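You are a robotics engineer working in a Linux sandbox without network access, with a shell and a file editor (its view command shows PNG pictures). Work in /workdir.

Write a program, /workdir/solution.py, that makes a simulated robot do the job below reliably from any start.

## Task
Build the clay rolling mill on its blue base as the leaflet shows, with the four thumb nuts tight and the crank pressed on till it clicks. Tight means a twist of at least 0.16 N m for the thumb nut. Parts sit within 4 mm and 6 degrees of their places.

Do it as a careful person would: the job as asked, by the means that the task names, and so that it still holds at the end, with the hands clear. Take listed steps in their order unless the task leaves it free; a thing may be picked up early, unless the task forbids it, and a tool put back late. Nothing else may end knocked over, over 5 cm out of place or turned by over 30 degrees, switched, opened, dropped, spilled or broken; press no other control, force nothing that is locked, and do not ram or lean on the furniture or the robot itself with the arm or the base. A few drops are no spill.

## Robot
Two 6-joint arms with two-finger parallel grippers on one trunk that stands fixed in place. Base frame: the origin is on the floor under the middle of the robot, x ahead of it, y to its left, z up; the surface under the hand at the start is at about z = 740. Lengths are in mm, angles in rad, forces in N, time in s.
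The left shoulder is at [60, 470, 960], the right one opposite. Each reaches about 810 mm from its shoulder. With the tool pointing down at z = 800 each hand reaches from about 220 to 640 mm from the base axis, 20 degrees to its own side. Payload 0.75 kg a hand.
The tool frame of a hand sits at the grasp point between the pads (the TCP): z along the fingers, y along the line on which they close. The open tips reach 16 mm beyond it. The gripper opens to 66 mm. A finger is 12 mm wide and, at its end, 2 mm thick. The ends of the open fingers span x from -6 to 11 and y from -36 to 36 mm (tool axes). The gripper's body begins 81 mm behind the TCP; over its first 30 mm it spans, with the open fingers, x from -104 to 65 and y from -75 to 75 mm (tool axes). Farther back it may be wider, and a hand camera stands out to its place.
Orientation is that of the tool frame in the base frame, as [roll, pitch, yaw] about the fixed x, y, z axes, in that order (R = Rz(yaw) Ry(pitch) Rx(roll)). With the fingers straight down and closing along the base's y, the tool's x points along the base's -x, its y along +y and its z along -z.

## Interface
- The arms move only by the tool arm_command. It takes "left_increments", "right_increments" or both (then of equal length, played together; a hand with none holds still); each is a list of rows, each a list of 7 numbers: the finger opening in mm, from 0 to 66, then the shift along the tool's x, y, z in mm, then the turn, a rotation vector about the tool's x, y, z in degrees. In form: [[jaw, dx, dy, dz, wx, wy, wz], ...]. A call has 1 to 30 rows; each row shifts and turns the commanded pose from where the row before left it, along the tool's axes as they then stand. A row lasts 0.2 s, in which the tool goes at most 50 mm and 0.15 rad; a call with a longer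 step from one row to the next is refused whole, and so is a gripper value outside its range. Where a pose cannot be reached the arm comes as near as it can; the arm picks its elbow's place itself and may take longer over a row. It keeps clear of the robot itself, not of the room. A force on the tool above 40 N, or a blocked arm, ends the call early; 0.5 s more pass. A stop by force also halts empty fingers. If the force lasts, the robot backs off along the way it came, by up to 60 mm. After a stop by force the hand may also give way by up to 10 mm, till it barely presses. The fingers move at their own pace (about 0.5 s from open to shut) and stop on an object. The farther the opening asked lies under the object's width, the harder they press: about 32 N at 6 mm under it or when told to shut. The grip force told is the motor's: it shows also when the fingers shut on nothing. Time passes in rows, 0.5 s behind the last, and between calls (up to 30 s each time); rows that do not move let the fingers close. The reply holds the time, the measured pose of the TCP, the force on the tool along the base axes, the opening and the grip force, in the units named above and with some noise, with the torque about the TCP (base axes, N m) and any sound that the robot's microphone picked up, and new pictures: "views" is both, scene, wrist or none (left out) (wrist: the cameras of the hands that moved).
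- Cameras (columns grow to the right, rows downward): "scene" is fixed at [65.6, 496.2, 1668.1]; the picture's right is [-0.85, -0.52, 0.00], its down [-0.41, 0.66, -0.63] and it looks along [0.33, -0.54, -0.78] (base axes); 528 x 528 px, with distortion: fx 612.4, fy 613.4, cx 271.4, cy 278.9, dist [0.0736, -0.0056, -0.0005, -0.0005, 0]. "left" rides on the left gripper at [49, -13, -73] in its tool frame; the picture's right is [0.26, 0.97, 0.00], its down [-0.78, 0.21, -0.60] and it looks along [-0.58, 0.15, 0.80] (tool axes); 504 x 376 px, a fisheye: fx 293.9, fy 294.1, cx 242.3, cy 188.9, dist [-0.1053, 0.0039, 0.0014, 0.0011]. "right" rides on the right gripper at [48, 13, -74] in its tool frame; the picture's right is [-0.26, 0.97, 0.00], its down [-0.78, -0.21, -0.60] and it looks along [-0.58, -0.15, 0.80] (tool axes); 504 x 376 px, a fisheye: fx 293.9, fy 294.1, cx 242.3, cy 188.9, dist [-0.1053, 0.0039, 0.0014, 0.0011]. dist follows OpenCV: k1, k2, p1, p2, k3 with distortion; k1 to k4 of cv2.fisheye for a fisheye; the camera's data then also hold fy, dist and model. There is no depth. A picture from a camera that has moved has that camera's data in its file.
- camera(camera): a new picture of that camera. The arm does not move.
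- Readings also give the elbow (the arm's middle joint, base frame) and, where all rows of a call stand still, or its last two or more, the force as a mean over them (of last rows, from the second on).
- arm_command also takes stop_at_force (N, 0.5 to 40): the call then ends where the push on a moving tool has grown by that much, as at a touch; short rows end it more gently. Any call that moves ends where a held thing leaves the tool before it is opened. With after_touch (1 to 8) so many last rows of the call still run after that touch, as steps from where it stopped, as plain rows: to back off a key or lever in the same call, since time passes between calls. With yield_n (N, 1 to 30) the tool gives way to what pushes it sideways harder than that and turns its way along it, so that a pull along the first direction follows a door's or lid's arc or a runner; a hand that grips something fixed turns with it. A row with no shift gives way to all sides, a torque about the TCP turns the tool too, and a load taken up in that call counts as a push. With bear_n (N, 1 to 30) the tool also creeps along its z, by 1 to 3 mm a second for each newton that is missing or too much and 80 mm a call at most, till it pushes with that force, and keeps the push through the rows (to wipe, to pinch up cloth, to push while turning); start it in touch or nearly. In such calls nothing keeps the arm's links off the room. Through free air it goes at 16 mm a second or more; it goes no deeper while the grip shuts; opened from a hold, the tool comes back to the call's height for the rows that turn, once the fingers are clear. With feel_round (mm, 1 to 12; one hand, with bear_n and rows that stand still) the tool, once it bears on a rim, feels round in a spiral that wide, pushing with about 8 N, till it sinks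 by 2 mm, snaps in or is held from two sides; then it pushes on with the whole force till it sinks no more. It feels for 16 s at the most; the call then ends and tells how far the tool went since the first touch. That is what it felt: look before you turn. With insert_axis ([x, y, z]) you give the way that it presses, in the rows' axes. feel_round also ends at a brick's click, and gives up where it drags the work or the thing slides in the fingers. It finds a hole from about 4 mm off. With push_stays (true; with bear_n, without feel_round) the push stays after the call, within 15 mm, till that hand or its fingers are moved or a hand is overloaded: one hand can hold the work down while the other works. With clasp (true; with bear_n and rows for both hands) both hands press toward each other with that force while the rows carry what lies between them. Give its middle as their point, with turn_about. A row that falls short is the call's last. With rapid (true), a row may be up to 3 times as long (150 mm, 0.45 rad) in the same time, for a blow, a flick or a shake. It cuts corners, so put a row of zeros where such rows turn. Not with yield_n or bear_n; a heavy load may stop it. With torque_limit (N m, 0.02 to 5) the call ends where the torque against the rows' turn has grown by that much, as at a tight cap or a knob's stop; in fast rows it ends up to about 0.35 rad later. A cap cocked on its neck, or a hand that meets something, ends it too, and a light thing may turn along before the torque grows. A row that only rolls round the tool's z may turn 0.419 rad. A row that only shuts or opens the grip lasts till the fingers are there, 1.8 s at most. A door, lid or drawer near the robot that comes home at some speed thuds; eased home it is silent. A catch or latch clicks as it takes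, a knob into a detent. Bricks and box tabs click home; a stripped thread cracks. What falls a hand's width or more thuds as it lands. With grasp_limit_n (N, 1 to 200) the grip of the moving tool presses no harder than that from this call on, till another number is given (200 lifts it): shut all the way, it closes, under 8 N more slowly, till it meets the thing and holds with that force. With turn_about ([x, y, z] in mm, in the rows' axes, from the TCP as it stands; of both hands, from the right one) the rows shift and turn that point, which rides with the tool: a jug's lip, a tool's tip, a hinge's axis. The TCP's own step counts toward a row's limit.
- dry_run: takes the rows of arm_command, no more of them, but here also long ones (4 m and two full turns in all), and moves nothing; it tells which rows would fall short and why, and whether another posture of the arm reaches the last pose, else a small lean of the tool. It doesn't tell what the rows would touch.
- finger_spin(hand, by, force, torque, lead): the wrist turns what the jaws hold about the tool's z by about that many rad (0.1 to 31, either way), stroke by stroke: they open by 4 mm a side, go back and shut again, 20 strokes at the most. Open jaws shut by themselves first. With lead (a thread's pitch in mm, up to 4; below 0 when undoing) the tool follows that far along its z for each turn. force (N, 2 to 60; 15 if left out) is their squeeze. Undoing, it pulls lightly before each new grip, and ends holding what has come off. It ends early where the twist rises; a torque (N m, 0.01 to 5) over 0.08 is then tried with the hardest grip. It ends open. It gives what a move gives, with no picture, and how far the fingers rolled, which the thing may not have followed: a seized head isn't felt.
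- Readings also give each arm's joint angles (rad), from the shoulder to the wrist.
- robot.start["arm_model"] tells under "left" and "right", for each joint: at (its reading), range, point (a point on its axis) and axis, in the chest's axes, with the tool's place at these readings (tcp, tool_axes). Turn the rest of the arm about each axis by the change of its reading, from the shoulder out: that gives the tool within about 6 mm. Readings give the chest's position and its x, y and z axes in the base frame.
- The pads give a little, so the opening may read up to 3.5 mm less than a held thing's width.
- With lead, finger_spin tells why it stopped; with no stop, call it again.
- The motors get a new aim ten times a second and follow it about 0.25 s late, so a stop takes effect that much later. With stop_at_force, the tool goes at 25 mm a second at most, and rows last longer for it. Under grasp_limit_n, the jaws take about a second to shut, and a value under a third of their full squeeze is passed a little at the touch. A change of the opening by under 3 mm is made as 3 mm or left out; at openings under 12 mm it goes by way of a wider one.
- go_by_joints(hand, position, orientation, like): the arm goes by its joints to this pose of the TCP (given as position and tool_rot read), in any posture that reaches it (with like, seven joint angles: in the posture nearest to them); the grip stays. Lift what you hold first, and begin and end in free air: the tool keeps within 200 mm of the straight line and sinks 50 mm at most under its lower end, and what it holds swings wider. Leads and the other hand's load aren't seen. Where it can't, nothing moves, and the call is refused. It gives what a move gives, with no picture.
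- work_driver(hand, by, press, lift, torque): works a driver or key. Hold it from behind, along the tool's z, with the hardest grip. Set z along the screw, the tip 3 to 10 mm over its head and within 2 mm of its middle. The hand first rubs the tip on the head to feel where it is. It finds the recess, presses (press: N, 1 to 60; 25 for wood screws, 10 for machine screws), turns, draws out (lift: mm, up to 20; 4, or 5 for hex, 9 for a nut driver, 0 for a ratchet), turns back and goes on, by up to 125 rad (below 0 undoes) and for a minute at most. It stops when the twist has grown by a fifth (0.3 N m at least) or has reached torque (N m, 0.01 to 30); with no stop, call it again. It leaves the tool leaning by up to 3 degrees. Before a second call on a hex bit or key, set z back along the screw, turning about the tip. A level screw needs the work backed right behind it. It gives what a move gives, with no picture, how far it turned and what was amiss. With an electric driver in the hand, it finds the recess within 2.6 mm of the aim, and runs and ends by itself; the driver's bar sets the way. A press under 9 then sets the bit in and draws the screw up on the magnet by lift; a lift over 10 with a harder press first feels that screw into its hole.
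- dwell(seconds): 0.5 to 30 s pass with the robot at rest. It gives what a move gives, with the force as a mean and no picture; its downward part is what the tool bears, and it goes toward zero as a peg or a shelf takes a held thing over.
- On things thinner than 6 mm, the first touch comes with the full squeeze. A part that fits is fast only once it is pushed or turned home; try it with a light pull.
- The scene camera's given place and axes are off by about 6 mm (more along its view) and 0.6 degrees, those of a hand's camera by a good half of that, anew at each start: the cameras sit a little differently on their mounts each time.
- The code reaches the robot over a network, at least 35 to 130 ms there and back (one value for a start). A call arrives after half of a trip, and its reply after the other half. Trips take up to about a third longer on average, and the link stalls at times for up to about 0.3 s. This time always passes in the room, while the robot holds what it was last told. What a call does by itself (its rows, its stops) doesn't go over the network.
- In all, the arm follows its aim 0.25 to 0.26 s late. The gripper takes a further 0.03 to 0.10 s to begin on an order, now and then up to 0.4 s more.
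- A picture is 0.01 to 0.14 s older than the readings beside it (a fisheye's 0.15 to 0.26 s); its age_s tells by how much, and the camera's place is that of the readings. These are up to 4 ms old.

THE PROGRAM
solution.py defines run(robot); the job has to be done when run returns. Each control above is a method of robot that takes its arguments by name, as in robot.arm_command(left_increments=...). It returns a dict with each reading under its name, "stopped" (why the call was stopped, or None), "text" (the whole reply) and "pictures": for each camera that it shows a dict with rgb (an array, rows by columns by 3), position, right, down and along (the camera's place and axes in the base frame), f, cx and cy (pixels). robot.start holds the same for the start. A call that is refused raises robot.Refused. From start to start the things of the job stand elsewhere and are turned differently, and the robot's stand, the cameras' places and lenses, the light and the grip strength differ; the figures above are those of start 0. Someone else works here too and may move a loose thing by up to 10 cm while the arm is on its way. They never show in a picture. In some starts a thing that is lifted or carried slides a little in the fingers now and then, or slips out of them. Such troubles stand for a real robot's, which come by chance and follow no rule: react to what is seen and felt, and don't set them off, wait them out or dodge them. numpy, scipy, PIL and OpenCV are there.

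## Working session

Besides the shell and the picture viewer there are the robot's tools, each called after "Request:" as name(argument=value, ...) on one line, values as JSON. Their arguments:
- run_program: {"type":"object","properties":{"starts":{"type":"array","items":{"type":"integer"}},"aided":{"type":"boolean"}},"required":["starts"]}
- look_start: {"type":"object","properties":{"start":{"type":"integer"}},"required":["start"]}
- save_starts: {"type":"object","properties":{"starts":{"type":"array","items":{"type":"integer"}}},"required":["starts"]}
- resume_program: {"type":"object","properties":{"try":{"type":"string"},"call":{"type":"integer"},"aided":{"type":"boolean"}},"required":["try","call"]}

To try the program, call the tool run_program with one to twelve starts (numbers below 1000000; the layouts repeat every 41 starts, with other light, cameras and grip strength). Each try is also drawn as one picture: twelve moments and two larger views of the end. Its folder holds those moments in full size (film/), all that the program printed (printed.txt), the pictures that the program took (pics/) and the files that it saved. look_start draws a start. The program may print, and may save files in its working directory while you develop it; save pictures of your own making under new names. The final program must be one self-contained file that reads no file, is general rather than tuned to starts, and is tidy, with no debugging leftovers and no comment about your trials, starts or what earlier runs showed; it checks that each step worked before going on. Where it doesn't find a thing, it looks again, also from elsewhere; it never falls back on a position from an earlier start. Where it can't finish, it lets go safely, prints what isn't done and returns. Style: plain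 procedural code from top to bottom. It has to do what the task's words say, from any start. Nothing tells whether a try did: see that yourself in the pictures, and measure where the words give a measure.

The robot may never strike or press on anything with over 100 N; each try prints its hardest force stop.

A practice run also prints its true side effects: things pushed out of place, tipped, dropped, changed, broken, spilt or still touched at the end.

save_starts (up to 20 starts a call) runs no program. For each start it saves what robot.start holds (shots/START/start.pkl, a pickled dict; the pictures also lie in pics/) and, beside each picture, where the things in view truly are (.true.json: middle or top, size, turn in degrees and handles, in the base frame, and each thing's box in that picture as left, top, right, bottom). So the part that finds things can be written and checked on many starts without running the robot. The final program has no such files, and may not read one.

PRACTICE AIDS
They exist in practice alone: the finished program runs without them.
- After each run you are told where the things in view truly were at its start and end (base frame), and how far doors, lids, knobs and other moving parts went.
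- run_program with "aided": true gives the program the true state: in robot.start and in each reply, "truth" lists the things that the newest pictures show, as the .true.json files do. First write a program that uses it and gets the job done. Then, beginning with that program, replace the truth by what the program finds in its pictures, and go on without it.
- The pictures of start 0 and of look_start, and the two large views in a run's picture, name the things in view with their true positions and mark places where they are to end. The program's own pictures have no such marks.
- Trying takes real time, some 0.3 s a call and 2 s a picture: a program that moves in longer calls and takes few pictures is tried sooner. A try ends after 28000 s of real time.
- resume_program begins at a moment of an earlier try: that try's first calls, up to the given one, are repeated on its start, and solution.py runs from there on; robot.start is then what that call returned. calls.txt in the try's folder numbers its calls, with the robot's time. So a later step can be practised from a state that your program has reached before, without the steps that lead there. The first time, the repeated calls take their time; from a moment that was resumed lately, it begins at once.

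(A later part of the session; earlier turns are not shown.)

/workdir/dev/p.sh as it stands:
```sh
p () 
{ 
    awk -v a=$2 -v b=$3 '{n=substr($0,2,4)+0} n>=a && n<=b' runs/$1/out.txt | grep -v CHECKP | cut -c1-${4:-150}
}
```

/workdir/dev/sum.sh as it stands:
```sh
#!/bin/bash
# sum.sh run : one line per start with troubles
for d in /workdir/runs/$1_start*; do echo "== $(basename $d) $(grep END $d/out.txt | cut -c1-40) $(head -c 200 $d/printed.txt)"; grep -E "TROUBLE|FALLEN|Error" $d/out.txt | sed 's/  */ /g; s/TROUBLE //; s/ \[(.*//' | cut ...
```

Request:
run_program(starts=[82,83,84,85,86,87,88,89,90,91,92,93], aided=true)

```text
start 82: the program ran to its end; ended at 1862 s after 1232 calls; force stops 0; side effects: none; picture: runs/059_start82/film.png
truly, at the start (base frame, mm): bearing block middle [292.0, 139.0, 755.0], turned 178.0 degrees; bearing block middle [290.0, -286.0, 755.0], turned 168.0 degrees; spacer block middle [401.0, 319.0, 758.0], turned -88.0 degrees; spacer block middle [371.0, -201.0, 758.0], turned 78.0 degrees; cap block middle [309.0, 289.0, 755.0], turned 143.0 degrees; cap block middle [337.0, -55.0, 755.0], turned 106.0 degrees; idle roller middle [494.0, 278.0, 762.0], turned 165.0 degrees; drive roller middle [558.0, 250.0, 762.0], turned 164.0 degrees; feed board middle [567.0, -173.0, 775.0], turned -64.0 degrees; feed board middle [648.0, -304.0, 775.0], turned -137.0 degrees; thumb nut middle [416.0, -88.0, 749.0], turned 15.0 degrees; thumb nut middle [353.0, 101.0, 749.0], turned -135.0 degrees; thumb nut middle [412.0, 195.0, 749.0], turned -102.0 degrees; thumb nut middle [445.0, -147.0, 749.0], turned 15.0 degrees; hand crank middle [484.0, -323.0, 751.0], turned -16.0 degrees; roller rest middle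 [527.0, 269.0, 746.0], turned -105.0 degrees
truly, at the end (base frame, mm): bearing block middle [334.0, 96.0, 771.0], turned -90.0 degrees; bearing block middle [335.0, -37.0, 771.0], turned 90.0 degrees; spacer block middle [334.0, 97.0, 804.0], turned -90.0 degrees; spacer block middle [335.0, -37.0, 804.0], turned 90.0 degrees; cap block middle [334.0, 97.0, 838.0], turned 90.0 degrees; cap block middle [335.0, -37.0, 838.0], turned 90.0 degrees; idle roller middle [335.0, 28.0, 785.0], turned -180.0 degrees; drive roller middle [335.0, 22.0, 822.0], turned -180.0 degrees; feed board middle [380.0, 31.0, 782.0], turned -90.0 degrees; feed board middle [290.0, 29.0, 782.0], turned -89.0 degrees; thumb nut middle [363.0, -36.0, 862.0], turned -24.0 degrees; thumb nut middle [308.0, 96.0, 862.0], turned 77.0 degrees; thumb nut middle [362.0, 96.0, 862.0], turned -109.0 degrees; thumb nut middle [309.0, -36.0, 862.0], turned 151.0 degrees; hand crank middle [332.0, -77.0, 800.0], turned -180.0 degrees; square window wall middle [345.0, -552.0, 778.0], turned 0.0 degrees

start 83: the program ran to its end; ended at 1590 s after 1024 calls; force stops 1, the hardest at 40 N; side effects: none; picture: runs/059_start83/film.png
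truly, at the start (base frame, mm): bearing block middle [376.0, 93.0, 755.0], turned -92.0 degrees; bearing block middle [652.0, -79.0, 755.0], turned -22.0 degrees; spacer block middle [530.0, 400.0, 758.0], turned 12.0 degrees; spacer block middle [659.0, -213.0, 758.0], turned -5.0 degrees; cap block middle [417.0, 219.0, 755.0], turned -53.0 degrees; cap block middle [356.0, -81.0, 755.0], turned -161.0 degrees; idle roller middle [536.0, 243.0, 762.0], turned 165.0 degrees; drive roller middle [601.0, 216.0, 762.0], turned 164.0 degrees; feed board middle [556.0, -145.0, 775.0], turned 2.0 degrees; feed board middle [581.0, -322.0, 775.0], turned 108.0 degrees; thumb nut middle [440.0, -247.0, 749.0], turned 66.0 degrees; thumb nut middle [393.0, 28.0, 749.0], turned 160.0 degrees; thumb nut middle [434.0, -122.0, 749.0], turned -6.0 degrees; thumb nut middle [532.0, -230.0, 749.0], turned 8.0 degrees; hand crank middle [447.0, -399.0, 751.0], turned 21.0 degrees; rolling mill base middle [520.0, 0.0, 803.0], turned -90.0 degrees
truly, at the end (base frame, mm): bearing block middle [388.0, 86.0, 771.0], turned -91.0 degrees; bearing block middle [386.0, -47.0, 771.0], turned -91.0 degrees; spacer block middle [389.0, 86.0, 804.0], turned 89.0 degrees; spacer block middle [387.0, -46.0, 804.0], turned -91.0 degrees; cap block middle [389.0, 86.0, 838.0], turned -91.0 degrees; cap block middle [387.0, -46.0, 838.0], turned 89.0 degrees; idle roller middle [387.0, 20.0, 785.0], turned -1.0 degrees; drive roller middle [388.0, 11.0, 822.0], turned 179.0 degrees; feed board middle [432.0, 18.0, 782.0], turned 89.0 degrees; feed board middle [342.0, 20.0, 782.0], turned -91.0 degrees; thumb nut middle [359.0, -46.0, 862.0], turned 39.0 degrees; thumb nut middle [361.0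, 86.0, 862.0], turned -175.0 degrees; thumb nut middle [415.0, 85.0, 862.0], turned 119.0 degrees; thumb nut middle [413.0, -47.0, 862.0], turned 0.0 degrees; hand crank middle [385.0, -88.0, 800.0], turned 179.0 degrees; square window wall middle [395.0, -602.0, 778.0], turned 0.0 degrees

start 84: the program ran to its end; ended at 1549 s after 1037 calls; force stops 0; side effects: none; picture: runs/059_start84/film.png
truly, at the start (base frame, mm): bearing block middle [381.0, 234.0, 755.0], turned -149.0 degrees; bearing block middle [363.0, -92.0, 755.0], turned -58.0 degrees; spacer block middle [458.0, 404.0, 758.0], turned 99.0 degrees; spacer block middle [351.0, -419.0, 758.0], turned 27.0 degrees; cap block middle [299.0, 377.0, 755.0], turned -29.0 degrees; cap block middle [437.0, -144.0, 755.0], turned 3.0 degrees; idle roller middle [456.0, 251.0, 762.0], turned -175.0 degrees; drive roller middle [527.0, 246.0, 762.0], turned -176.0 degrees; feed board middle [541.0, -126.0, 775.0], turned -59.0 degrees; feed board middle [557.0, -287.0, 775.0], turned -37.0 degrees; thumb nut middle [294.0, 160.0, 749.0], turned -81.0 degrees; thumb nut middle [600.0, 232.0, 749.0], turned -98.0 degrees; thumb nut middle [351.0, 82.0, 749.0], turned 15.0 degrees; thumb nut middle [628.0, 84.0, 749.0], turned -87.0 degrees; hand crank middle [394.0, -242.0, 751.0], turned -6.0 degrees; roller rest middle [490.0, 253.0, 746.0], turned -85.0 degrees
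truly, at the end (base frame, mm): bearing block middle [336.0, 110.0, 771.0], turned -89.0 degrees; bearing block middle [339.0, -23.0, 771.0], turned -89.0 degrees; spacer block middle [336.0, 110.0, 804.0], turned 91.0 degrees; spacer block middle [338.0, -23.0, 804.0], turned 91.0 degrees; cap block middle [336.0, 110.0, 838.0], turned -89.0 degrees; cap block middle [338.0, -23.0, 838.0], turned -89.0 degrees; idle roller middle [337.0, 45.0, 785.0], turned 1.0 degrees; drive roller middle [337.0, 35.0, 822.0], turned -179.0 degrees; feed board middle [382.0, 45.0, 782.0], turned -89.0 degrees; feed board middle [292.0, 43.0, 782.0], turned 91.0 degrees; thumb nut middle [308.0, 109.0, 862.0], turned -3.0 degrees; thumb nut middle [362.0, 110.0, 862.0], turned -135.0 degrees; thumb nut middle [365.0, -22.0, 862.0], turned 63.0 degrees; thumb nut middle [311.0, -23.0, 862.0], turned -123.0 degrees; hand crank middle [337.0, -64.0, 800.0], turned -179.0 degrees; square window wall middle [345.0, -552.0, 778.0], turned 0.0 degrees

start 85: the program ran to its end; ended at 1467 s after 966 calls; force stops 0; side effects: none; picture: runs/059_start85/film.png
truly, at the start (base frame, mm): bearing block middle [343.0, 196.0, 755.0], turned 79.0 degrees; bearing block middle [502.0, -350.0, 755.0], turned -118.0 degrees; spacer block middle [342.0, 381.0, 758.0], turned 32.0 degrees; spacer block middle [315.0, -320.0, 758.0], turned -13.0 degrees; cap block middle [595.0, 278.0, 755.0], turned -174.0 degrees; cap block middle [613.0, -50.0, 755.0], turned -168.0 degrees; idle roller middle [447.0, 323.0, 762.0], turned 168.0 degrees; drive roller middle [513.0, 298.0, 762.0], turned 167.0 degrees; feed board middle [508.0, -138.0, 775.0], turned -62.0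 degrees; feed board middle [543.0, -275.0, 775.0], turned 0.0 degrees; thumb nut middle [310.0, -31.0, 749.0], turned -45.0 degrees; thumb nut middle [342.0, 281.0, 749.0], turned -83.0 degrees; thumb nut middle [396.0, -181.0, 749.0], turned 81.0 degrees; thumb nut middle [400.0, -82.0, 749.0], turned 127.0 degrees; hand crank middle [399.0, -293.0, 751.0], turned -24.0 degrees; rolling mill base middle [470.0, 50.0, 803.0], turned -90.0 degrees
truly, at the end (base frame, mm): bearing block middle [340.0, 104.0, 771.0], turned 91.0 degrees; bearing block middle [342.0, -28.0, 771.0], turned -89.0 degrees; spacer block middle [340.0, 104.0, 804.0], turned 91.0 degrees; spacer block middle [343.0, -28.0, 804.0], turned -89.0 degrees; cap block middle [340.0, 104.0, 838.0], turned -89.0 degrees; cap block middle [343.0, -28.0, 838.0], turned 91.0 degrees; idle roller middle [341.0, 38.0, 785.0], turned 1.0 degrees; drive roller middle [341.0, 29.0, 822.0], turned -179.0 degrees; feed board middle [386.0, 40.0, 782.0], turned -89.0 degrees; feed board middle [296.0, 38.0, 782.0], turned 91.0 degrees; thumb nut middle [312.0, 104.0, 862.0], turned -64.0 degrees; thumb nut middle [366.0, 105.0, 862.0], turned -110.0 degrees; thumb nut middle [315.0, -28.0, 862.0], turned 35.0 degrees; thumb nut middle [369.0, -27.0, 862.0], turned 66.0 degrees; hand crank middle [340.0, -70.0, 800.0], turned -179.0 degrees; square window wall middle [345.0, -552.0, 778.0], turned 0.0 degrees

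start 86: the program ran to its end; ended at 1628 s after 1095 calls; force stops 0; side effects: none; picture: runs/059_start86/film.png
truly, at the start (base frame, mm): bearing block middle [611.0, 293.0, 755.0], turned 155.0 degrees; bearing block middle [536.0, -314.0, 755.0], turned 14.0 degrees; spacer block middle [325.0, 270.0, 758.0], turned -30.0 degrees; spacer block middle [612.0, -202.0, 758.0], turned -173.0 degrees; cap block middle [328.0, -37.0, 755.0], turned 14.0 degrees; cap block middle [328.0, 174.0, 755.0], turned 22.0 degrees; idle roller middle [462.0, 252.0, 762.0], turned -176.0 degrees; drive roller middle [533.0, 247.0, 762.0], turned -177.0 degrees; feed board middle [504.0, -131.0, 775.0], turned -168.0 degrees; feed board middle [438.0, -238.0, 775.0], turned -7.0 degrees; thumb nut middle [386.0, -75.0, 749.0], turned -104.0 degrees; thumb nut middle [322.0, 344.0, 749.0], turned 112.0 degrees; thumb nut middle [319.0, -173.0, 749.0], turned -158.0 degrees; thumb nut middle [590.0, -42.0, 749.0], turned -132.0 degrees; hand crank middle [371.0, -328.0, 751.0], turned 16.0 degrees; rolling mill base middle [470.0, 50.0, 803.0], turned -90.0 degrees
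truly, at the end (base frame, mm): bearing block middle [332.0, 85.0, 771.0], turned 91.0 degrees; bearing block middle [333.0, -47.0, 771.0], turned -89.0 degrees; spacer block middle [331.0, 86.0, 804.0], turned 91.0 degrees; spacer block middle [333.0, -46.0, 804.0], turned 91.0 degrees; cap block middle [333.0, -46.0, 838.0], turned -89.0 degrees; cap block middle [331.0, 86.0, 838.0], turned 90.0 degrees; idle roller middle [332.0, 19.0, 785.0], turned -179.0 degrees; drive roller middle [332.0, 12.0, 822.0], turned -179.0 degrees; feed board middle [287.0, 19.0, 782.0], turned -89.0 degrees; feed board middle [376.0, 20.0, 782.0], turned -89.0 degrees; thumb nut middle [359.0, -46.0, 862.0], turned -158.0 degrees; thumb nut middle [358.0, 86.0, 862.0], turned 62.0 degrees; thumb nut middle [305.0, -47.0, 862.0], turned -170.0 degrees; thumb nut middle [304.0, 85.0, 862.0], turned -154.0 degrees; hand crank middle [332.0, -88.0, 800.0], turned -179.0 degrees; square window wall middle [345.0, -552.0, 778.0], turned 0.0 degrees

start 87: the program ran to its end; ended at 1451 s after 1010 calls; force stops 0; side effects: none; picture: runs/059_start87/film.png
truly, at the start (base frame, mm): bearing block middle [438.0, 186.0, 755.0], turned -103.0 degrees; bearing block middle [438.0, -204.0, 755.0], turned -105.0 degrees; spacer block middle [437.0, 268.0, 758.0], turned 87.0 degrees; spacer block middle [598.0, -394.0, 758.0], turned -71.0 degrees; cap block middle [418.0, 366.0, 755.0], turned 157.0 degrees; cap block middle [336.0, -249.0, 755.0], turned -8.0 degrees; idle roller middle [532.0, 205.0, 762.0], turned -179.0 degrees; drive roller middle [602.0, 196.0, 762.0], turned -180.0 degrees; feed board middle [580.0, -169.0, 775.0], turned 27.0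 degrees; feed board middle [570.0, -294.0, 775.0], turned -89.0 degrees; thumb nut middle [412.0, -46.0, 749.0], turned 79.0 degrees; thumb nut middle [369.0, 24.0, 749.0], turned 42.0 degrees; thumb nut middle [344.0, 85.0, 749.0], turned -152.0 degrees; thumb nut middle [351.0, -135.0, 749.0], turned 52.0 degrees; hand crank middle [449.0, -303.0, 751.0], turned -18.0 degrees; rolling mill base middle [520.0, 0.0, 803.0], turned -90.0 degrees
truly, at the end (base frame, mm): bearing block middle [385.0, 84.0, 771.0], turned -90.0 degrees; bearing block middle [384.0, -49.0, 771.0], turned -90.0 degrees; spacer block middle [384.0, 83.0, 804.0], turned 90.0 degrees; spacer block middle [384.0, -50.0, 804.0], turned -90.0 degrees; cap block middle [384.0, 84.0, 838.0], turned 90.0 degrees; cap block middle [384.0, -50.0, 838.0], turned -90.0 degrees; idle roller middle [385.0, 16.0, 785.0], turned 180.0 degrees; drive roller middle [384.0, 8.0, 822.0], turned 180.0 degrees; feed board middle [428.0, 17.0, 782.0], turned 90.0 degrees; feed board middle [339.0, 17.0, 782.0], turned -90.0 degrees; thumb nut middle [356.0, -49.0, 862.0], turned 72.0 degrees; thumb nut middle [357.0, 83.0, 862.0], turned 48.0 degrees; thumb nut middle [411.0, 83.0, 862.0], turned -164.0 degrees; thumb nut middle [410.0, -49.0, 862.0], turned -52.0 degrees; hand crank middle [382.0, -91.0, 800.0], turned 180.0 degrees; square window wall middle [395.0, -602.0, 778.0], turned 0.0 degrees

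start 88: the program ran to its end; ended at 1548 s after 1034 calls; force stops 1, the hardest at 40 N; side effects: none; picture: runs/059_start88/film.png
truly, at the start (base frame, mm): bearing block middle [347.0, 190.0, 755.0], turned 60.0 degrees; bearing block middle [372.0, -405.0, 755.0], turned 50.0 degrees; spacer block middle [374.0, 293.0, 758.0], turned -154.0 degrees; spacer block middle [499.0, -184.0, 758.0], turned 98.0 degrees; cap block middle [401.0, 405.0, 755.0], turned 76.0 degrees; cap block middle [352.0, -98.0, 755.0], turned -27.0 degrees; idle roller middle [464.0, 267.0, 762.0], turned -179.0 degrees; drive roller middle [534.0, 257.0, 762.0], turned 180.0 degrees; feed board middle [565.0, -97.0, 775.0], turned 165.0 degrees; feed board middle [594.0, -252.0, 775.0], turned -12.0 degrees; thumb nut middle [622.0, 67.0, 749.0], turned -4.0 degrees; thumb nut middle [298.0, 10.0, 749.0], turned -1.0 degrees; thumb nut middle [305.0, -208.0, 749.0], turned -32.0 degrees; thumb nut middle [632.0, 140.0, 749.0], turned -88.0 degrees; hand crank middle [534.0, -344.0, 751.0], turned 21.0 degrees; rolling mill base middle [470.0, 50.0, 803.0], turned -90.0 degrees
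truly, at the end (base frame, mm): bearing block middle [337.0, 86.0, 771.0], turned 90.0 degrees; bearing block middle [337.0, -47.0, 771.0], turned 90.0 degrees; spacer block middle [337.0, 87.0, 804.0], turned -90.0 degrees; spacer block middle [337.0, -47.0, 804.0], turned 90.0 degrees; cap block middle [337.0, 87.0, 838.0], turned 90.0 degrees; cap block middle [337.0, -47.0, 838.0], turned -90.0 degrees; idle roller middle [337.0, 20.0, 785.0], turned 0.0 degrees; drive roller middle [336.0, 12.0, 822.0], turned -180.0 degrees; feed board middle [292.0, 20.0, 782.0], turned 90.0 degrees; feed board middle [382.0, 20.0, 782.0], turned 90.0 degrees; thumb nut middle [310.0, 86.0, 862.0], turned -88.0 degrees; thumb nut middle [364.0, -46.0, 862.0], turned -46.0 degrees; thumb nut middle [310.0, -46.0, 862.0], turned -48.0 degrees; thumb nut middle [364.0, 86.0, 862.0], turned -168.0 degrees; hand crank middle [334.0, -88.0, 800.0], turned -180.0 degrees; square window wall middle [345.0, -552.0, 778.0], turned 0.0 degrees

start 89: the program ran to its end; ended at 1552 s after 986 calls; force stops 3, the hardest at 40 N; side effects: none; picture: runs/059_start89/film.png
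truly, at the start (base frame, mm): bearing block middle [354.0, 306.0, 755.0], turned 4.0 degrees; bearing block middle [318.0, -195.0, 755.0], turned 156.0 degrees; spacer block middle [377.0, 487.0, 758.0], turned 86.0 degrees; spacer block middle [524.0, -172.0, 758.0], turned 9.0 degrees; cap block middle [353.0, 412.0, 755.0], turned -112.0 degrees; cap block middle [373.0, -30.0, 755.0], turned -171.0 degrees; idle roller middle [462.0, 396.0, 762.0], turned 175.0 degrees; drive roller middle [531.0, 379.0, 762.0], turned 174.0 degrees; feed board middle [547.0, -45.0, 775.0], turned -7.0 degrees; feed board middle [618.0, -178.0, 775.0], turned -31.0 degrees; thumb nut middle [326.0, 191.0, 749.0], turned 45.0 degrees; thumb nut middle [599.0, 94.0, 749.0], turned -74.0 degrees; thumb nut middle [586.0, 257.0, 749.0], turned 103.0 degrees; thumb nut middle [300.0, 111.0, 749.0], turned 129.0 degrees; hand crank middle [449.0, -202.0, 751.0], turned -22.0 degrees; rolling mill base middle [470.0, 150.0, 803.0], turned -90.0 degrees
truly, at the end (base frame, mm): bearing block middle [335.0, 46.0, 771.0], turned 92.0 degrees; bearing block middle [338.0, -87.0, 771.0], turned 92.0 degrees; spacer block middle [335.0, 45.0, 804.0], turned 92.0 degrees; spacer block middle [339.0, -87.0, 804.0], turned 92.0 degrees; cap block middle [335.0, 47.0, 838.0], turned -88.0 degrees; cap block middle [338.0, -87.0, 838.0], turned 91.0 degrees; idle roller middle [337.0, -22.0, 785.0], turned 1.0 degrees; drive roller middle [337.0, -30.0, 822.0], turned -178.0 degrees; feed board middle [382.0, -19.0, 782.0], turned 91.0 degrees; feed board middle [292.0, -22.0, 782.0], turned 92.0 degrees; thumb nut middle [308.0, 45.0, 862.0], turned 13.0 degrees; thumb nut middle [366.0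, -85.0, 862.0], turned -72.0 degrees; thumb nut middle [362.0, 46.0, 862.0], turned 82.0 degrees; thumb nut middle [312.0, -87.0, 862.0], turned 38.0 degrees; hand crank middle [338.0, -129.0, 800.0], turned -179.0 degrees; square window wall middle [345.0, -452.0, 778.0], turned 0.0 degrees

start 90: the program ran to its end; ended at 1461 s after 975 calls; force stops 0; side effects: none; picture: runs/059_start90/film.png
truly, at the start (base frame, mm): bearing block middle [354.0, 317.0, 755.0], turned -61.0 degrees; bearing block middle [316.0, -414.0, 755.0], turned 128.0 degrees; spacer block middle [401.0, 179.0, 758.0], turned -175.0 degrees; spacer block middle [464.0, -310.0, 758.0], turned -112.0 degrees; cap block middle [321.0, 189.0, 755.0], turned -21.0 degrees; cap block middle [345.0, -494.0, 755.0], turned 63.0 degrees; idle roller middle [466.0, 160.0, 762.0], turned -175.0 degrees; drive roller middle [537.0, 156.0, 762.0], turned -176.0 degrees; feed board middle [579.0, -230.0, 775.0], turned 125.0 degrees; feed board middle [507.0, -417.0, 775.0], turned -48.0 degrees; thumb nut middle [360.0, -33.0, 749.0], turned -107.0 degrees; thumb nut middle [294.0, -102.0, 749.0], turned -101.0 degrees; thumb nut middle [450.0, -179.0, 749.0], turned 99.0 degrees; thumb nut middle [354.0, -120.0, 749.0], turned -120.0 degrees; hand crank middle [339.0, -320.0, 751.0], turned -34.0 degrees; roller rest middle [501.0, 163.0, 746.0], turned -85.0 degrees
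truly, at the end (base frame, mm): bearing block middle [338.0, 46.0, 771.0], turned -91.0 degrees; bearing block middle [337.0, -87.0, 771.0], turned 89.0 degrees; spacer block middle [338.0, 46.0, 804.0], turned -91.0 degrees; spacer block middle [336.0, -87.0, 804.0], turned -91.0 degrees; cap block middle [337.0, 47.0, 838.0], turned 90.0 degrees; cap block middle [336.0, -86.0, 838.0], turned 89.0 degrees; idle roller middle [337.0, -21.0, 785.0], turned -1.0 degrees; drive roller middle [336.0, -28.0, 822.0], turned 179.0 degrees; feed board middle [382.0, -21.0, 782.0], turned -90.0 degrees; feed board middle [292.0, -20.0, 782.0], turned 90.0 degrees; thumb nut middle [365.0, 46.0, 862.0], turned -101.0 degrees; thumb nut middle [311.0, 46.0, 862.0], turned -158.0 degrees; thumb nut middle [364.0, -86.0, 862.0], turned 84.0 degrees; thumb nut middle [310.0, -86.0, 862.0], turned 179.0 degrees; hand crank middle [333.0, -128.0, 800.0], turned 179.0 degrees; painted chiminea middle [450.0, 481.0, 753.0], turned -90.0 degrees

start 91: the program ran to its end; ended at 1440 s after 990 calls; force stops 0; side effects: none; picture: runs/059_start91/film.png
truly, at the start (base frame, mm): bearing block middle [313.0, 121.0, 755.0], turned 103.0 degrees; bearing block middle [409.0, -222.0, 755.0], turned -103.0 degrees; spacer block middle [456.0, 345.0, 758.0], turned 108.0 degrees; spacer block middle [410.0, -339.0, 758.0], turned 177.0 degrees; cap block middle [403.0, 168.0, 755.0], turned 35.0 degrees; cap block middle [340.0, 19.0, 755.0], turned 176.0 degrees; idle roller middle [509.0, 200.0, 762.0], turned 161.0 degrees; drive roller middle [571.0, 167.0, 762.0], turned 160.0 degrees; feed board middle [544.0, -204.0, 775.0], turned -26.0 degrees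; feed board middle [509.0, -351.0, 775.0], turned -7.0 degrees; thumb nut middle [584.0, 7.0, 749.0], turned 93.0 degrees; thumb nut middle [337.0, -79.0, 749.0], turned 62.0 degrees; thumb nut middle [419.0, 98.0, 749.0], turned -158.0 degrees; thumb nut middle [311.0, -183.0, 749.0], turned -92.0 degrees; hand crank middle [323.0, -386.0, 751.0], turned 14.0 degrees; rolling mill base middle [470.0, -50.0, 803.0], turned -90.0 degrees
truly, at the end (base frame, mm): bearing block middle [341.0, 46.0, 771.0], turned -92.0 degrees; bearing block middle [336.0, -85.0, 771.0], turned -92.0 degrees; spacer block middle [341.0, 47.0, 804.0], turned 88.0 degrees; spacer block middle [337.0, -85.0, 804.0], turned 88.0 degrees; cap block middle [341.0, 47.0, 838.0], turned 88.0 degrees; cap block middle [337.0, -87.0, 838.0], turned 88.0 degrees; idle roller middle [339.0, -19.0, 785.0], turned -2.0 degrees; drive roller middle [338.0, -28.0, 822.0], turned 178.0 degrees; feed board middle [383.0, -22.0, 782.0], turned 88.0 degrees; feed board middle [293.0, -18.0, 782.0], turned 88.0 degrees; thumb nut middle [313.0, 47.0, 862.0], turned 0.0 degrees; thumb nut middle [309.0, -85.0, 862.0], turned 48.0 degrees; thumb nut middle [367.0, 45.0, 862.0], turned -96.0 degrees; thumb nut middle [363.0, -87.0, 862.0], turned -79.0 degrees; hand crank middle [333.0, -127.0, 800.0], turned 178.0 degrees; painted chiminea middle [450.0, 480.0, 753.0], turned -90.0 degrees

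start 92: the program ran to its end; ended at 1471 s after 983 calls; force stops 0; side effects: none; picture: runs/059_start92/film.png
truly, at the start (base frame, mm): bearing block middle [316.0, 196.0, 755.0], turned -90.0 degrees; bearing block middle [310.0, -336.0, 755.0], turned 156.0 degrees; spacer block middle [361.0, 271.0, 758.0], turned -95.0 degrees; spacer block middle [623.0, -304.0, 758.0], turned 134.0 degrees; cap block middle [419.0, 406.0, 755.0], turned -108.0 degrees; cap block middle [464.0, -108.0, 755.0], turned 137.0 degrees; idle roller middle [473.0, 252.0, 762.0], turned -146.0 degrees; drive roller middle [537.0, 282.0, 762.0], turned -147.0 degrees; feed board middle [581.0, -135.0, 775.0], turned -89.0 degrees; feed board middle [467.0, -213.0, 775.0], turned 174.0 degrees; thumb nut middle [348.0, -14.0, 749.0], turned 180.0 degrees; thumb nut middle [387.0, 195.0, 749.0], turned -7.0 degrees; thumb nut middle [330.0, -66.0, 749.0], turned 56.0 degrees; thumb nut middle [588.0, 159.0, 749.0], turned 5.0 degrees; hand crank middle [529.0, -313.0, 751.0], turned -29.0 degrees; rolling mill base middle [470.0, 50.0, 803.0], turned -90.0 degrees
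truly, at the end (base frame, mm): bearing block middle [337.0, 89.0, 771.0], turned -89.0 degrees; bearing block middle [339.0, -44.0, 771.0], turned 91.0 degrees; spacer block middle [337.0, 88.0, 804.0], turned -90.0 degrees; spacer block middle [339.0, -45.0, 804.0], turned 90.0 degrees; cap block middle [338.0, 88.0, 838.0], turned -90.0 degrees; cap block middle [339.0, -45.0, 838.0], turned 90.0 degrees; idle roller middle [338.0, 23.0, 785.0], turned -179.0 degrees; drive roller middle [338.0, 14.0, 822.0], turned -180.0 degrees; feed board middle [383.0, 23.0, 782.0], turned -89.0 degrees; feed board middle [293.0, 22.0, 782.0], turned -89.0 degrees; thumb nut middle [312.0, -44.0, 862.0], turned 177.0 degrees; thumb nut middle [364.0, 88.0, 862.0], turned 12.0 degrees; thumb nut middle [366.0, -44.0, 862.0], turned 26.0 degrees; thumb nut middle [310.0, 88.0, 862.0], turned -58.0 degrees; hand crank middle [338.0, -86.0, 800.0], turned -180.0 degrees; square window wall middle [345.0, -552.0, 778.0], turned 0.0 degrees

start 93: the program ran to its end; ended at 1623 s after 1039 calls; force stops 0; side effects: none; picture: runs/059_start93/film.png
truly, at the start (base frame, mm): bearing block middle [392.0, 216.0, 755.0], turned -91.0 degrees; bearing block middle [329.0, -172.0, 755.0], turned -105.0 degrees; spacer block middle [586.0, 106.0, 758.0], turned -3.0 degrees; spacer block middle [447.0, -226.0, 758.0], turned 138.0 degrees; cap block middle [354.0, 306.0, 755.0], turned 51.0 degrees; cap block middle [427.0, -151.0, 755.0], turned -80.0 degrees; idle roller middle [494.0, 310.0, 762.0], turned 166.0 degrees; drive roller middle [559.0, 283.0, 762.0], turned 165.0 degrees; feed board middle [546.0, -130.0, 775.0], turned -155.0 degrees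; feed board middle [583.0, -283.0, 775.0], turned -169.0 degrees; thumb nut middle [352.0, -12.0, 749.0], turned 50.0 degrees; thumb nut middle [352.0, 149.0, 749.0], turned -81.0 degrees; thumb nut middle [303.0, 102.0, 749.0], turned -166.0 degrees; thumb nut middle [329.0, -273.0, 749.0], turned 59.0 degrees; hand crank middle [450.0, -346.0, 751.0], turned -23.0 degrees; rolling mill base middle [470.0, 50.0, 803.0], turned -90.0 degrees
truly, at the end (base frame, mm): bearing block middle [336.0, 27.0, 771.0], turned -91.0 degrees; bearing block middle [335.0, -106.0, 771.0], turned -91.0 degrees; spacer block middle [336.0, 26.0, 804.0], turned 89.0 degrees; spacer block middle [335.0, -106.0, 804.0], turned 89.0 degrees; cap block middle [336.0, 27.0, 838.0], turned 89.0 degrees; cap block middle [335.0, -106.0, 838.0], turned -91.0 degrees; idle roller middle [336.0, -40.0, 785.0], turned -1.0 degrees; drive roller middle [335.0, -49.0, 822.0], turned 179.0 degrees; feed board middle [380.0, -40.0, 782.0], turned -90.0 degrees; feed board middle [290.0, -39.0, 782.0], turned -90.0 degrees; thumb nut middle [307.0, -105.0, 862.0], turned 66.0 degrees; thumb nut middle [362.0, 26.0, 862.0], turned -104.0 degrees; thumb nut middle [308.0, 27.0, 862.0], turned -31.0 degrees; thumb nut middle [361.0, -106.0, 862.0], turned 50.0 degrees; hand crank middle [330.0, -148.0, 800.0], turned 179.0 degrees; square window wall middle [345.0, -552.0, 778.0], turned 0.0 degrees
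```

```bash
cd /workdir; dev/sum.sh 059 90 6 | cut -c1-330; ls runs/059_start93 | grep -v -E '^(v|s|ck_|f)[0-9]' ; ls runs/059_start93/film
```

```text
== 059_start82 [1232] END clock 1862 real 1418 
[ 90] the thumb nut is not where it was;[ 99] FALLEN thumb nut [337. 159. 749.] thumb nut#126@[337. 158. 740.]up[-0. 0. 1.]v0.0;[ 331] the feed board does not go in;[ 353] the feed board does not sit in its place;[ 710] the thumb nut slipped out of the fingers;[ 722] FALLEN thumb nut [332. 174. 749.] thumb nut#163@[331. 174. 740
== 059_start83 [1024] END clock 1590 real 1104 

== 059_start84 [1037] END clock 1549 real 1078 
[ 186] FALLEN idle roller [677. 91. 762.] None;
== 059_start85 [ 966] END clock 1467 real 1055 
[ 99] the bearing block is not where it was;[ 108] FALLEN bearing block [342. 200. 755.] bearing block#207@[386. 162. 740.]up[ 0. -0. ;
== 059_start86 [1095] END clock 1628 real 1170 
[ 355] the spacer is not where it was;[ 364] FALLEN spacer [380. 246. 759.] spacer#164@[380. 246. 740.]up[0. 0. 1.]v0.0;[ 373] the spacer slipped out of the fingers;[ 385] FALLEN spacer [380. 244. 759.] spacer#184@[380. 243. 740.]up[ 0. -0. 1.]v0.0;
== 059_start87 [1010] END clock 1451 real 991 

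== 059_start88 [1034] END clock 1548 real 1077 
[ 217] the feed board is not where it was;[ 264] FALLEN feed board [553. -15. 755.] feed board#185@[558. -50. 749.]up[-0.9 -0. 0.3]v;[ 275] FALLEN feed board [694. -70. 755.] None;
== 059_start89 [ 986] END clock 1552 real 1099 

== 059_start90 [ 975] END clock 1461 real 1034 
[ 427] the cap is not where it was;[ 436] FALLEN cap [ 347. -414. 755.] cap#185@[ 346. -414. 740.]up[0. 0. 1.]v1.5;
== 059_start91 [ 990] END clock 1440 real 1013 

== 059_start92 [ 983] END clock 1471 real 1023 
[ 66] the thumb nut is not where it was;[ 82] FALLEN thumb nut [322. 6. 749.] thumb nut#172@[322. 5. 740.]up[0. 0. 1.]v0.0;
== 059_start93 [1039] END clock 1623 real 1101 
[ 46] the thumb nut is not where it was;[ 60] FALLEN thumb nut [365. 55. 749.] thumb nut#114@[365. 56. 740.]up[0. 0. 1.]v0.0;[ 196] FALLEN idle roller [ 722. -218. 761.] None;[ 265] the feed board does not go in;[ 285] the feed board does not sit in its place;
calls.txt
film
film.png
out.txt
pics
printed.txt
solution.py
trace.pkl
00_0s.png
01_42s.png
02_117s.png
03_172s.png
04_277s.png
05_386s.png
06_587s.png
07_811s.png
08_1000s.png
09_1172s.png
10_1442s.png
11_1623s.png
```

View /workdir/runs/059_start93/film.png

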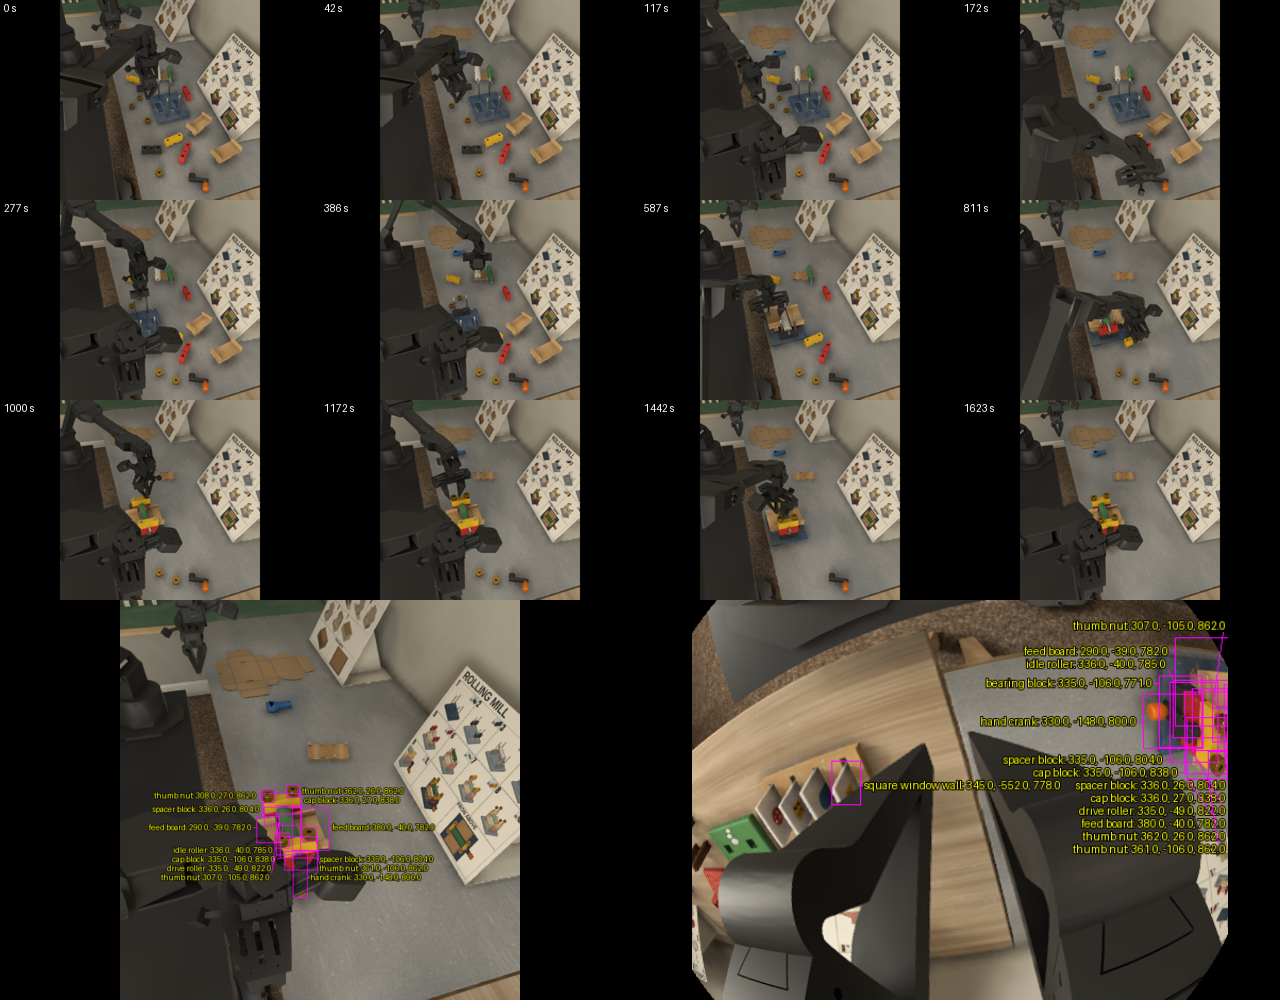

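```bash
cd /workdir; . dev/p.sh; p 059_start82 255 335 150 | grep -v settle | sed 's/  */ /g'; echo; p 059_start93 195 268 150 | grep -v settle | sed 's/  */ /g'
```

```text
[ 263] feed [379.3 31.5 820.5] miss [0.6 1.4 2.4] [ 0.3 -0.4 0.2] F [0.5 2.2 4.2]
[ 266] feed [374.4 26.5 819. ] miss [-2. 0.8 -1.9] [-0.4 0.6 -0.2] F [ 9.2 6.6 -7.8]
[ 269] feed [378.2 29.2 815.3] miss [-1.5 0.2 -1.1] [0.1 0. 0.3] F [-11.2 -18.4 3.2]
[ 272] feed [383.2 32.6 813.2] miss [-0.6 0.3 -0.9] [-0.2 -0.1 0.1] F [-4.3 -7.5 5.1]
[ 273] look r gap51.0 thu57:1.0/1.0/s1.1 idl55:0.8/0.9/s1.7 fee50:1.0/1.0/s1.0 bea47:1.0/1.0/s1.9 HELD [-22.2 0.5 61.8]
[ 273] lower_part right seat:feed board[45. 0. 8.] 0
[ 275] grip r 58 gap 58.0 force 0.1
[ 278] look r gap58.0 bas43:0.9/1.0/s2.2 idl55:0.9/0.9/s2.2 fee50:1.0/1.0/s1.2 bea47:1.0/0.9/s1.0 bea70:1.0/1.0/s2.2
[ 278] SEATED feed board seen True [ 0.6 0.3 0.2 0.1 0. -0.3]
[ 278] fill_seat seat:feed board[-45. 0. 8.]
[ 278] take feed board#72@[ 654. -303. 740.] way(right c3.7 lean10 at[ 0. -48.2 70. ] jaw66)
[ 281] look r gap66.0 fee72:1.0/1.0/s1.5
[ 283] look r gap66.0 fee72:1.0/0.9/s1.7
[ 286] grip r 0 gap 51.5 force 32.6
[ 288] look r gap51.5 fee72:1.0/1.0/s1.3 HELD [-35.5 0.2 76.5]
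[ 288] fit_part right seat:feed board[-45. 0. 8.]
[ 291] look r gap51.5 bas43:0.9/0.9/s2.3 thu57:0.9/1.0/s1.1 idl55:1.0/0.9/s2.4 fee50:1.0/0.9/s2.1 fee72:1.0/1.0/s0.7 bea70:1.0/1.0/s3.8 HELD [-
[ 294] look r gap51.5 bas43:0.8/0.9/s0.8 thu57:1.0/1.0/s1.2 idl55:1.0/0.9/s3.1 fee50:1.0/0.9/s1.0 fee72:1.0/1.0/s0.7 bea70:1.0/0.9/s2.4 HELD [-
[ 300] feed [289. -15.6 825.9] miss [-0.7 1.3 -0.9] [ 0.2 0.1 -0.1] F [-1.3 -3.2 8.2]
[ 303] feed [284. -10.6 824.4] miss [-4.1 2.6 -2.7] [0.5 0.5 0.2] F [ -5.1 -26.7 10.2]
[ 306] feed [288. -13.3 820. ] miss [-3. 1.6 -5. ] [ 0.1 0.3 -0.1] F [ -8.1 -27.5 19.3]
[ 309] feed [293.3 -16.7 816.5] miss [-1.8 -0.7 -7.8] [-0.7 0.4 0.1] F [ 4.3 1.1 19.2]
[ 310] look r gap51.5 bas43:0.8/0.9/s1.1 thu57:1.0/1.0/s1.0 idl55:1.0/0.9/s3.3 fee50:1.0/0.9/s0.9 fee72:1.0/0.9/s4.1 bea70:1.0/1.0/s2.2 HELD [-
[ 312] look r gap51.5 bas43:0.8/0.9/s1.5 thu57:1.0/1.0/s0.8 idl55:0.8/0.9/s2.7 fee50:1.0/1.0/s0.7 fee72:1.0/1.0/s1.3 bea70:1.0/1.0/s2.0 HELD [-
[ 320] feed [289. -15.1 825.7] miss [-0.8 -0.9 0.1] [-0.3 0.3 0.1] F [2.5 4.7 4.8]
[ 323] feed [284. -10.1 824.3] miss [-4.4 2.4 -2.5] [0.5 0.5 0.6] F [ -0.5 -17.5 9.6]
[ 326] feed [288. -12.8 819.8] miss [-2.7 1.5 -4.5] [ 0. 0.4 -0.1] F [ -6.4 -24.7 17.6]
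[ 329] feed [293.3 -16.2 816.4] miss [-1. 0.2 -6.5] [-0.5 0.4 -0.1] F [-2.3 -7.5 16.2]
[ 330] look r gap51.5 bas43:0.9/0.9/s1.1 thu57:1.0/1.0/s0.5 idl55:1.0/1.0/s3.0 fee50:1.0/1.0/s1.1 fee72:1.0/0.8/s5.4 bea70:1.0/0.9/s1.7 HELD [-
[ 330] refit feed board [-0.4 -2.9 2.2 -2.9 0.4 0.1] 0.96
[ 331] TROUBLE the feed board does not go in
[ 331] set_down right [ 654.2 -303. 740.1]
[ 334] look r gap51.5 fee72:1.0/0.9/s5.6 HELD [-48. -0.5 65.8]

[ 196] look r gap65.9 fee68:1.0/1.0/s2.0
[ 196] FALLEN idle roller [ 722. -218. 761.] None [(0.0, 10, 0), (0.0, 10, 0), (0.0, 10, 0), (0.0, 9, 1)]
[ 196] take idle roller#56@[498. 314. 762.] way(left c2.3 lean-10 at[0. 0. 8.] jaw46)
[ 201] look l gap46.2 dri55:0.9/0.9/s1.8 idl56:1.0/0.9/s2.1 cap47:1.0/0.9/s1.2
[ 203] look l gap46.2 dri55:0.9/0.9/s2.0 idl56:1.0/0.9/s3.3
[ 207] grip l 0 gap 31.1 force 33.2
[ 209] look l gap31.1 dri55:0.9/0.9/s2.1 idl56:1.0/1.0/s0.7 HELD [-1.4 -0. 6.5]
[ 209] fit_part left seat:idle roller[ 0. 0. 46.]
[ 213] look l gap31.1 bas44:0.9/0.9/s1.2 idl56:1.0/1.0/s0.3 bea48:1.0/0.9/s1.5 bea49:1.0/1.0/s1.6 HELD [-1.4 -0. 6.4]
[ 219] look l gap31.1 bas44:1.0/0.9/s0.7 idl56:1.0/1.0/s0.2 bea48:1.0/1.0/s1.0 bea49:1.0/1.0/s1.4 HELD [-1.4 -0. 6.5]
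[ 220] feed [336.7 -38.2 794.6] miss [-0.8 -0.9 1.5] [-0.1 -0. 0. ] F [ 1.5 -4.8 4.7]
[ 220] lower_part left seat:idle roller[ 0. 0. 46.] 2
[ 221] feed [336.7 -38.2 792.6] miss [-1.1 1.2 -0.1] [0.1 0.1 0.1] F [-9.3 19.5 1.2]
[ 223] grip l 44 gap 44.0 force 0.0
[ 226] look l gap44.0 bas44:1.0/0.9/s1.1 idl56:1.0/0.9/s2.3 bea48:1.0/1.0/s3.1 bea49:1.0/1.0/s1.6
[ 226] SEATED idle roller seen True [ 0.5 -0.9 0.4 -0.8 0. 0. ]
[ 226] fill_seat seat:feed board[45. 0. 8.]
[ 226] take feed board#54@[ 550. -129. 740.] way(right c3.4 lean0 at[ 0. -48.2 70. ] jaw66)
[ 231] look r gap65.9 bas44:1.0/0.6/s0.5 fee54:1.0/0.9/s1.4 spa70:1.0/0.9/s1.6 cap63:1.0/1.0/s1.2
[ 233] look r gap65.9 fee54:1.0/1.0/s1.6 fee68:1.0/1.0/s2.6 spa70:1.0/0.9/s1.4 cap63:1.0/0.9/s0.9
[ 239] grip r 0 gap 51.4 force 32.8
[ 241] look r gap51.4 fee68:1.0/1.0/s1.2 spa70:1.0/0.9/s1.1 cap63:0.9/0.9/s0.4 fee54:1.0/1.0/s0.7 HELD [-48.8 -0.2 70.7]
[ 241] fit_part right seat:feed board[45. 0. 8.]
[ 244] look r gap51.4 bas44:0.7/1.0/s1.6 cap63:0.8/0.9/s1.3 idl56:1.0/0.9/s1.8 fee54:1.0/0.9/s1.0 bea49:1.0/1.0/s1.5 HELD [-48.6 0. 71. ]
[ 246] look r gap51.4 bas44:0.8/1.0/s1.2 cap63:0.7/0.9/s1.3 idl56:0.7/0.9/s1.3 fee54:1.0/0.9/s0.7 bea49:1.0/0.9/s1.5 HELD [-48.7 0.1 70.9]
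[ 256] feed [378.6 -85.8 828.1] miss [-0.6 0.4 0.7] [0.2 0. 0. ] F [ -9.5 -14.2 3.1]
[ 257] feed [373.6 -80.8 826.6] miss [-5.4 3.2 -0.8] [0.1 0.3 0. ] F [ -8.8 -17.9 4.8]
[ 260] feed [377.7 -83.6 822.1] miss [-3.8 1.2 -4.1] [ 0.1 0.6 -0.2] F [ 4.7 -3.2 18.4]
[ 263] feed [383. -87.1 818.7] miss [-3.4 1.6 -4.7] [0.1 0.5 0.4] F [ 1. -4.5 13.1]
[ 264] look r gap51.4 bas44:0.7/0.9/s0.8 cap63:0.7/0.9/s1.2 idl56:0.8/0.9/s2.7 bea49:1.0/1.0/s1.0 HELD UNSEEN [-48.7 0.1 70.9]
[ 264] refit feed board [-0.6 -7.1 7.8 -8. 0.4 -0.1] 1.00
[ 265] TROUBLE the feed board does not go in
[ 265] set_down right [ 550.2 -128.6 740.2]
[ 268] look r gap51.4 fee68:0.9/1.0/s1.8 spa70:1.0/0.9/s1.7 cap63:0.9/1.0/s1.0 fee54:1.0/1.0/s3.3 HELD [-57.9 -0.6 61. ]
```

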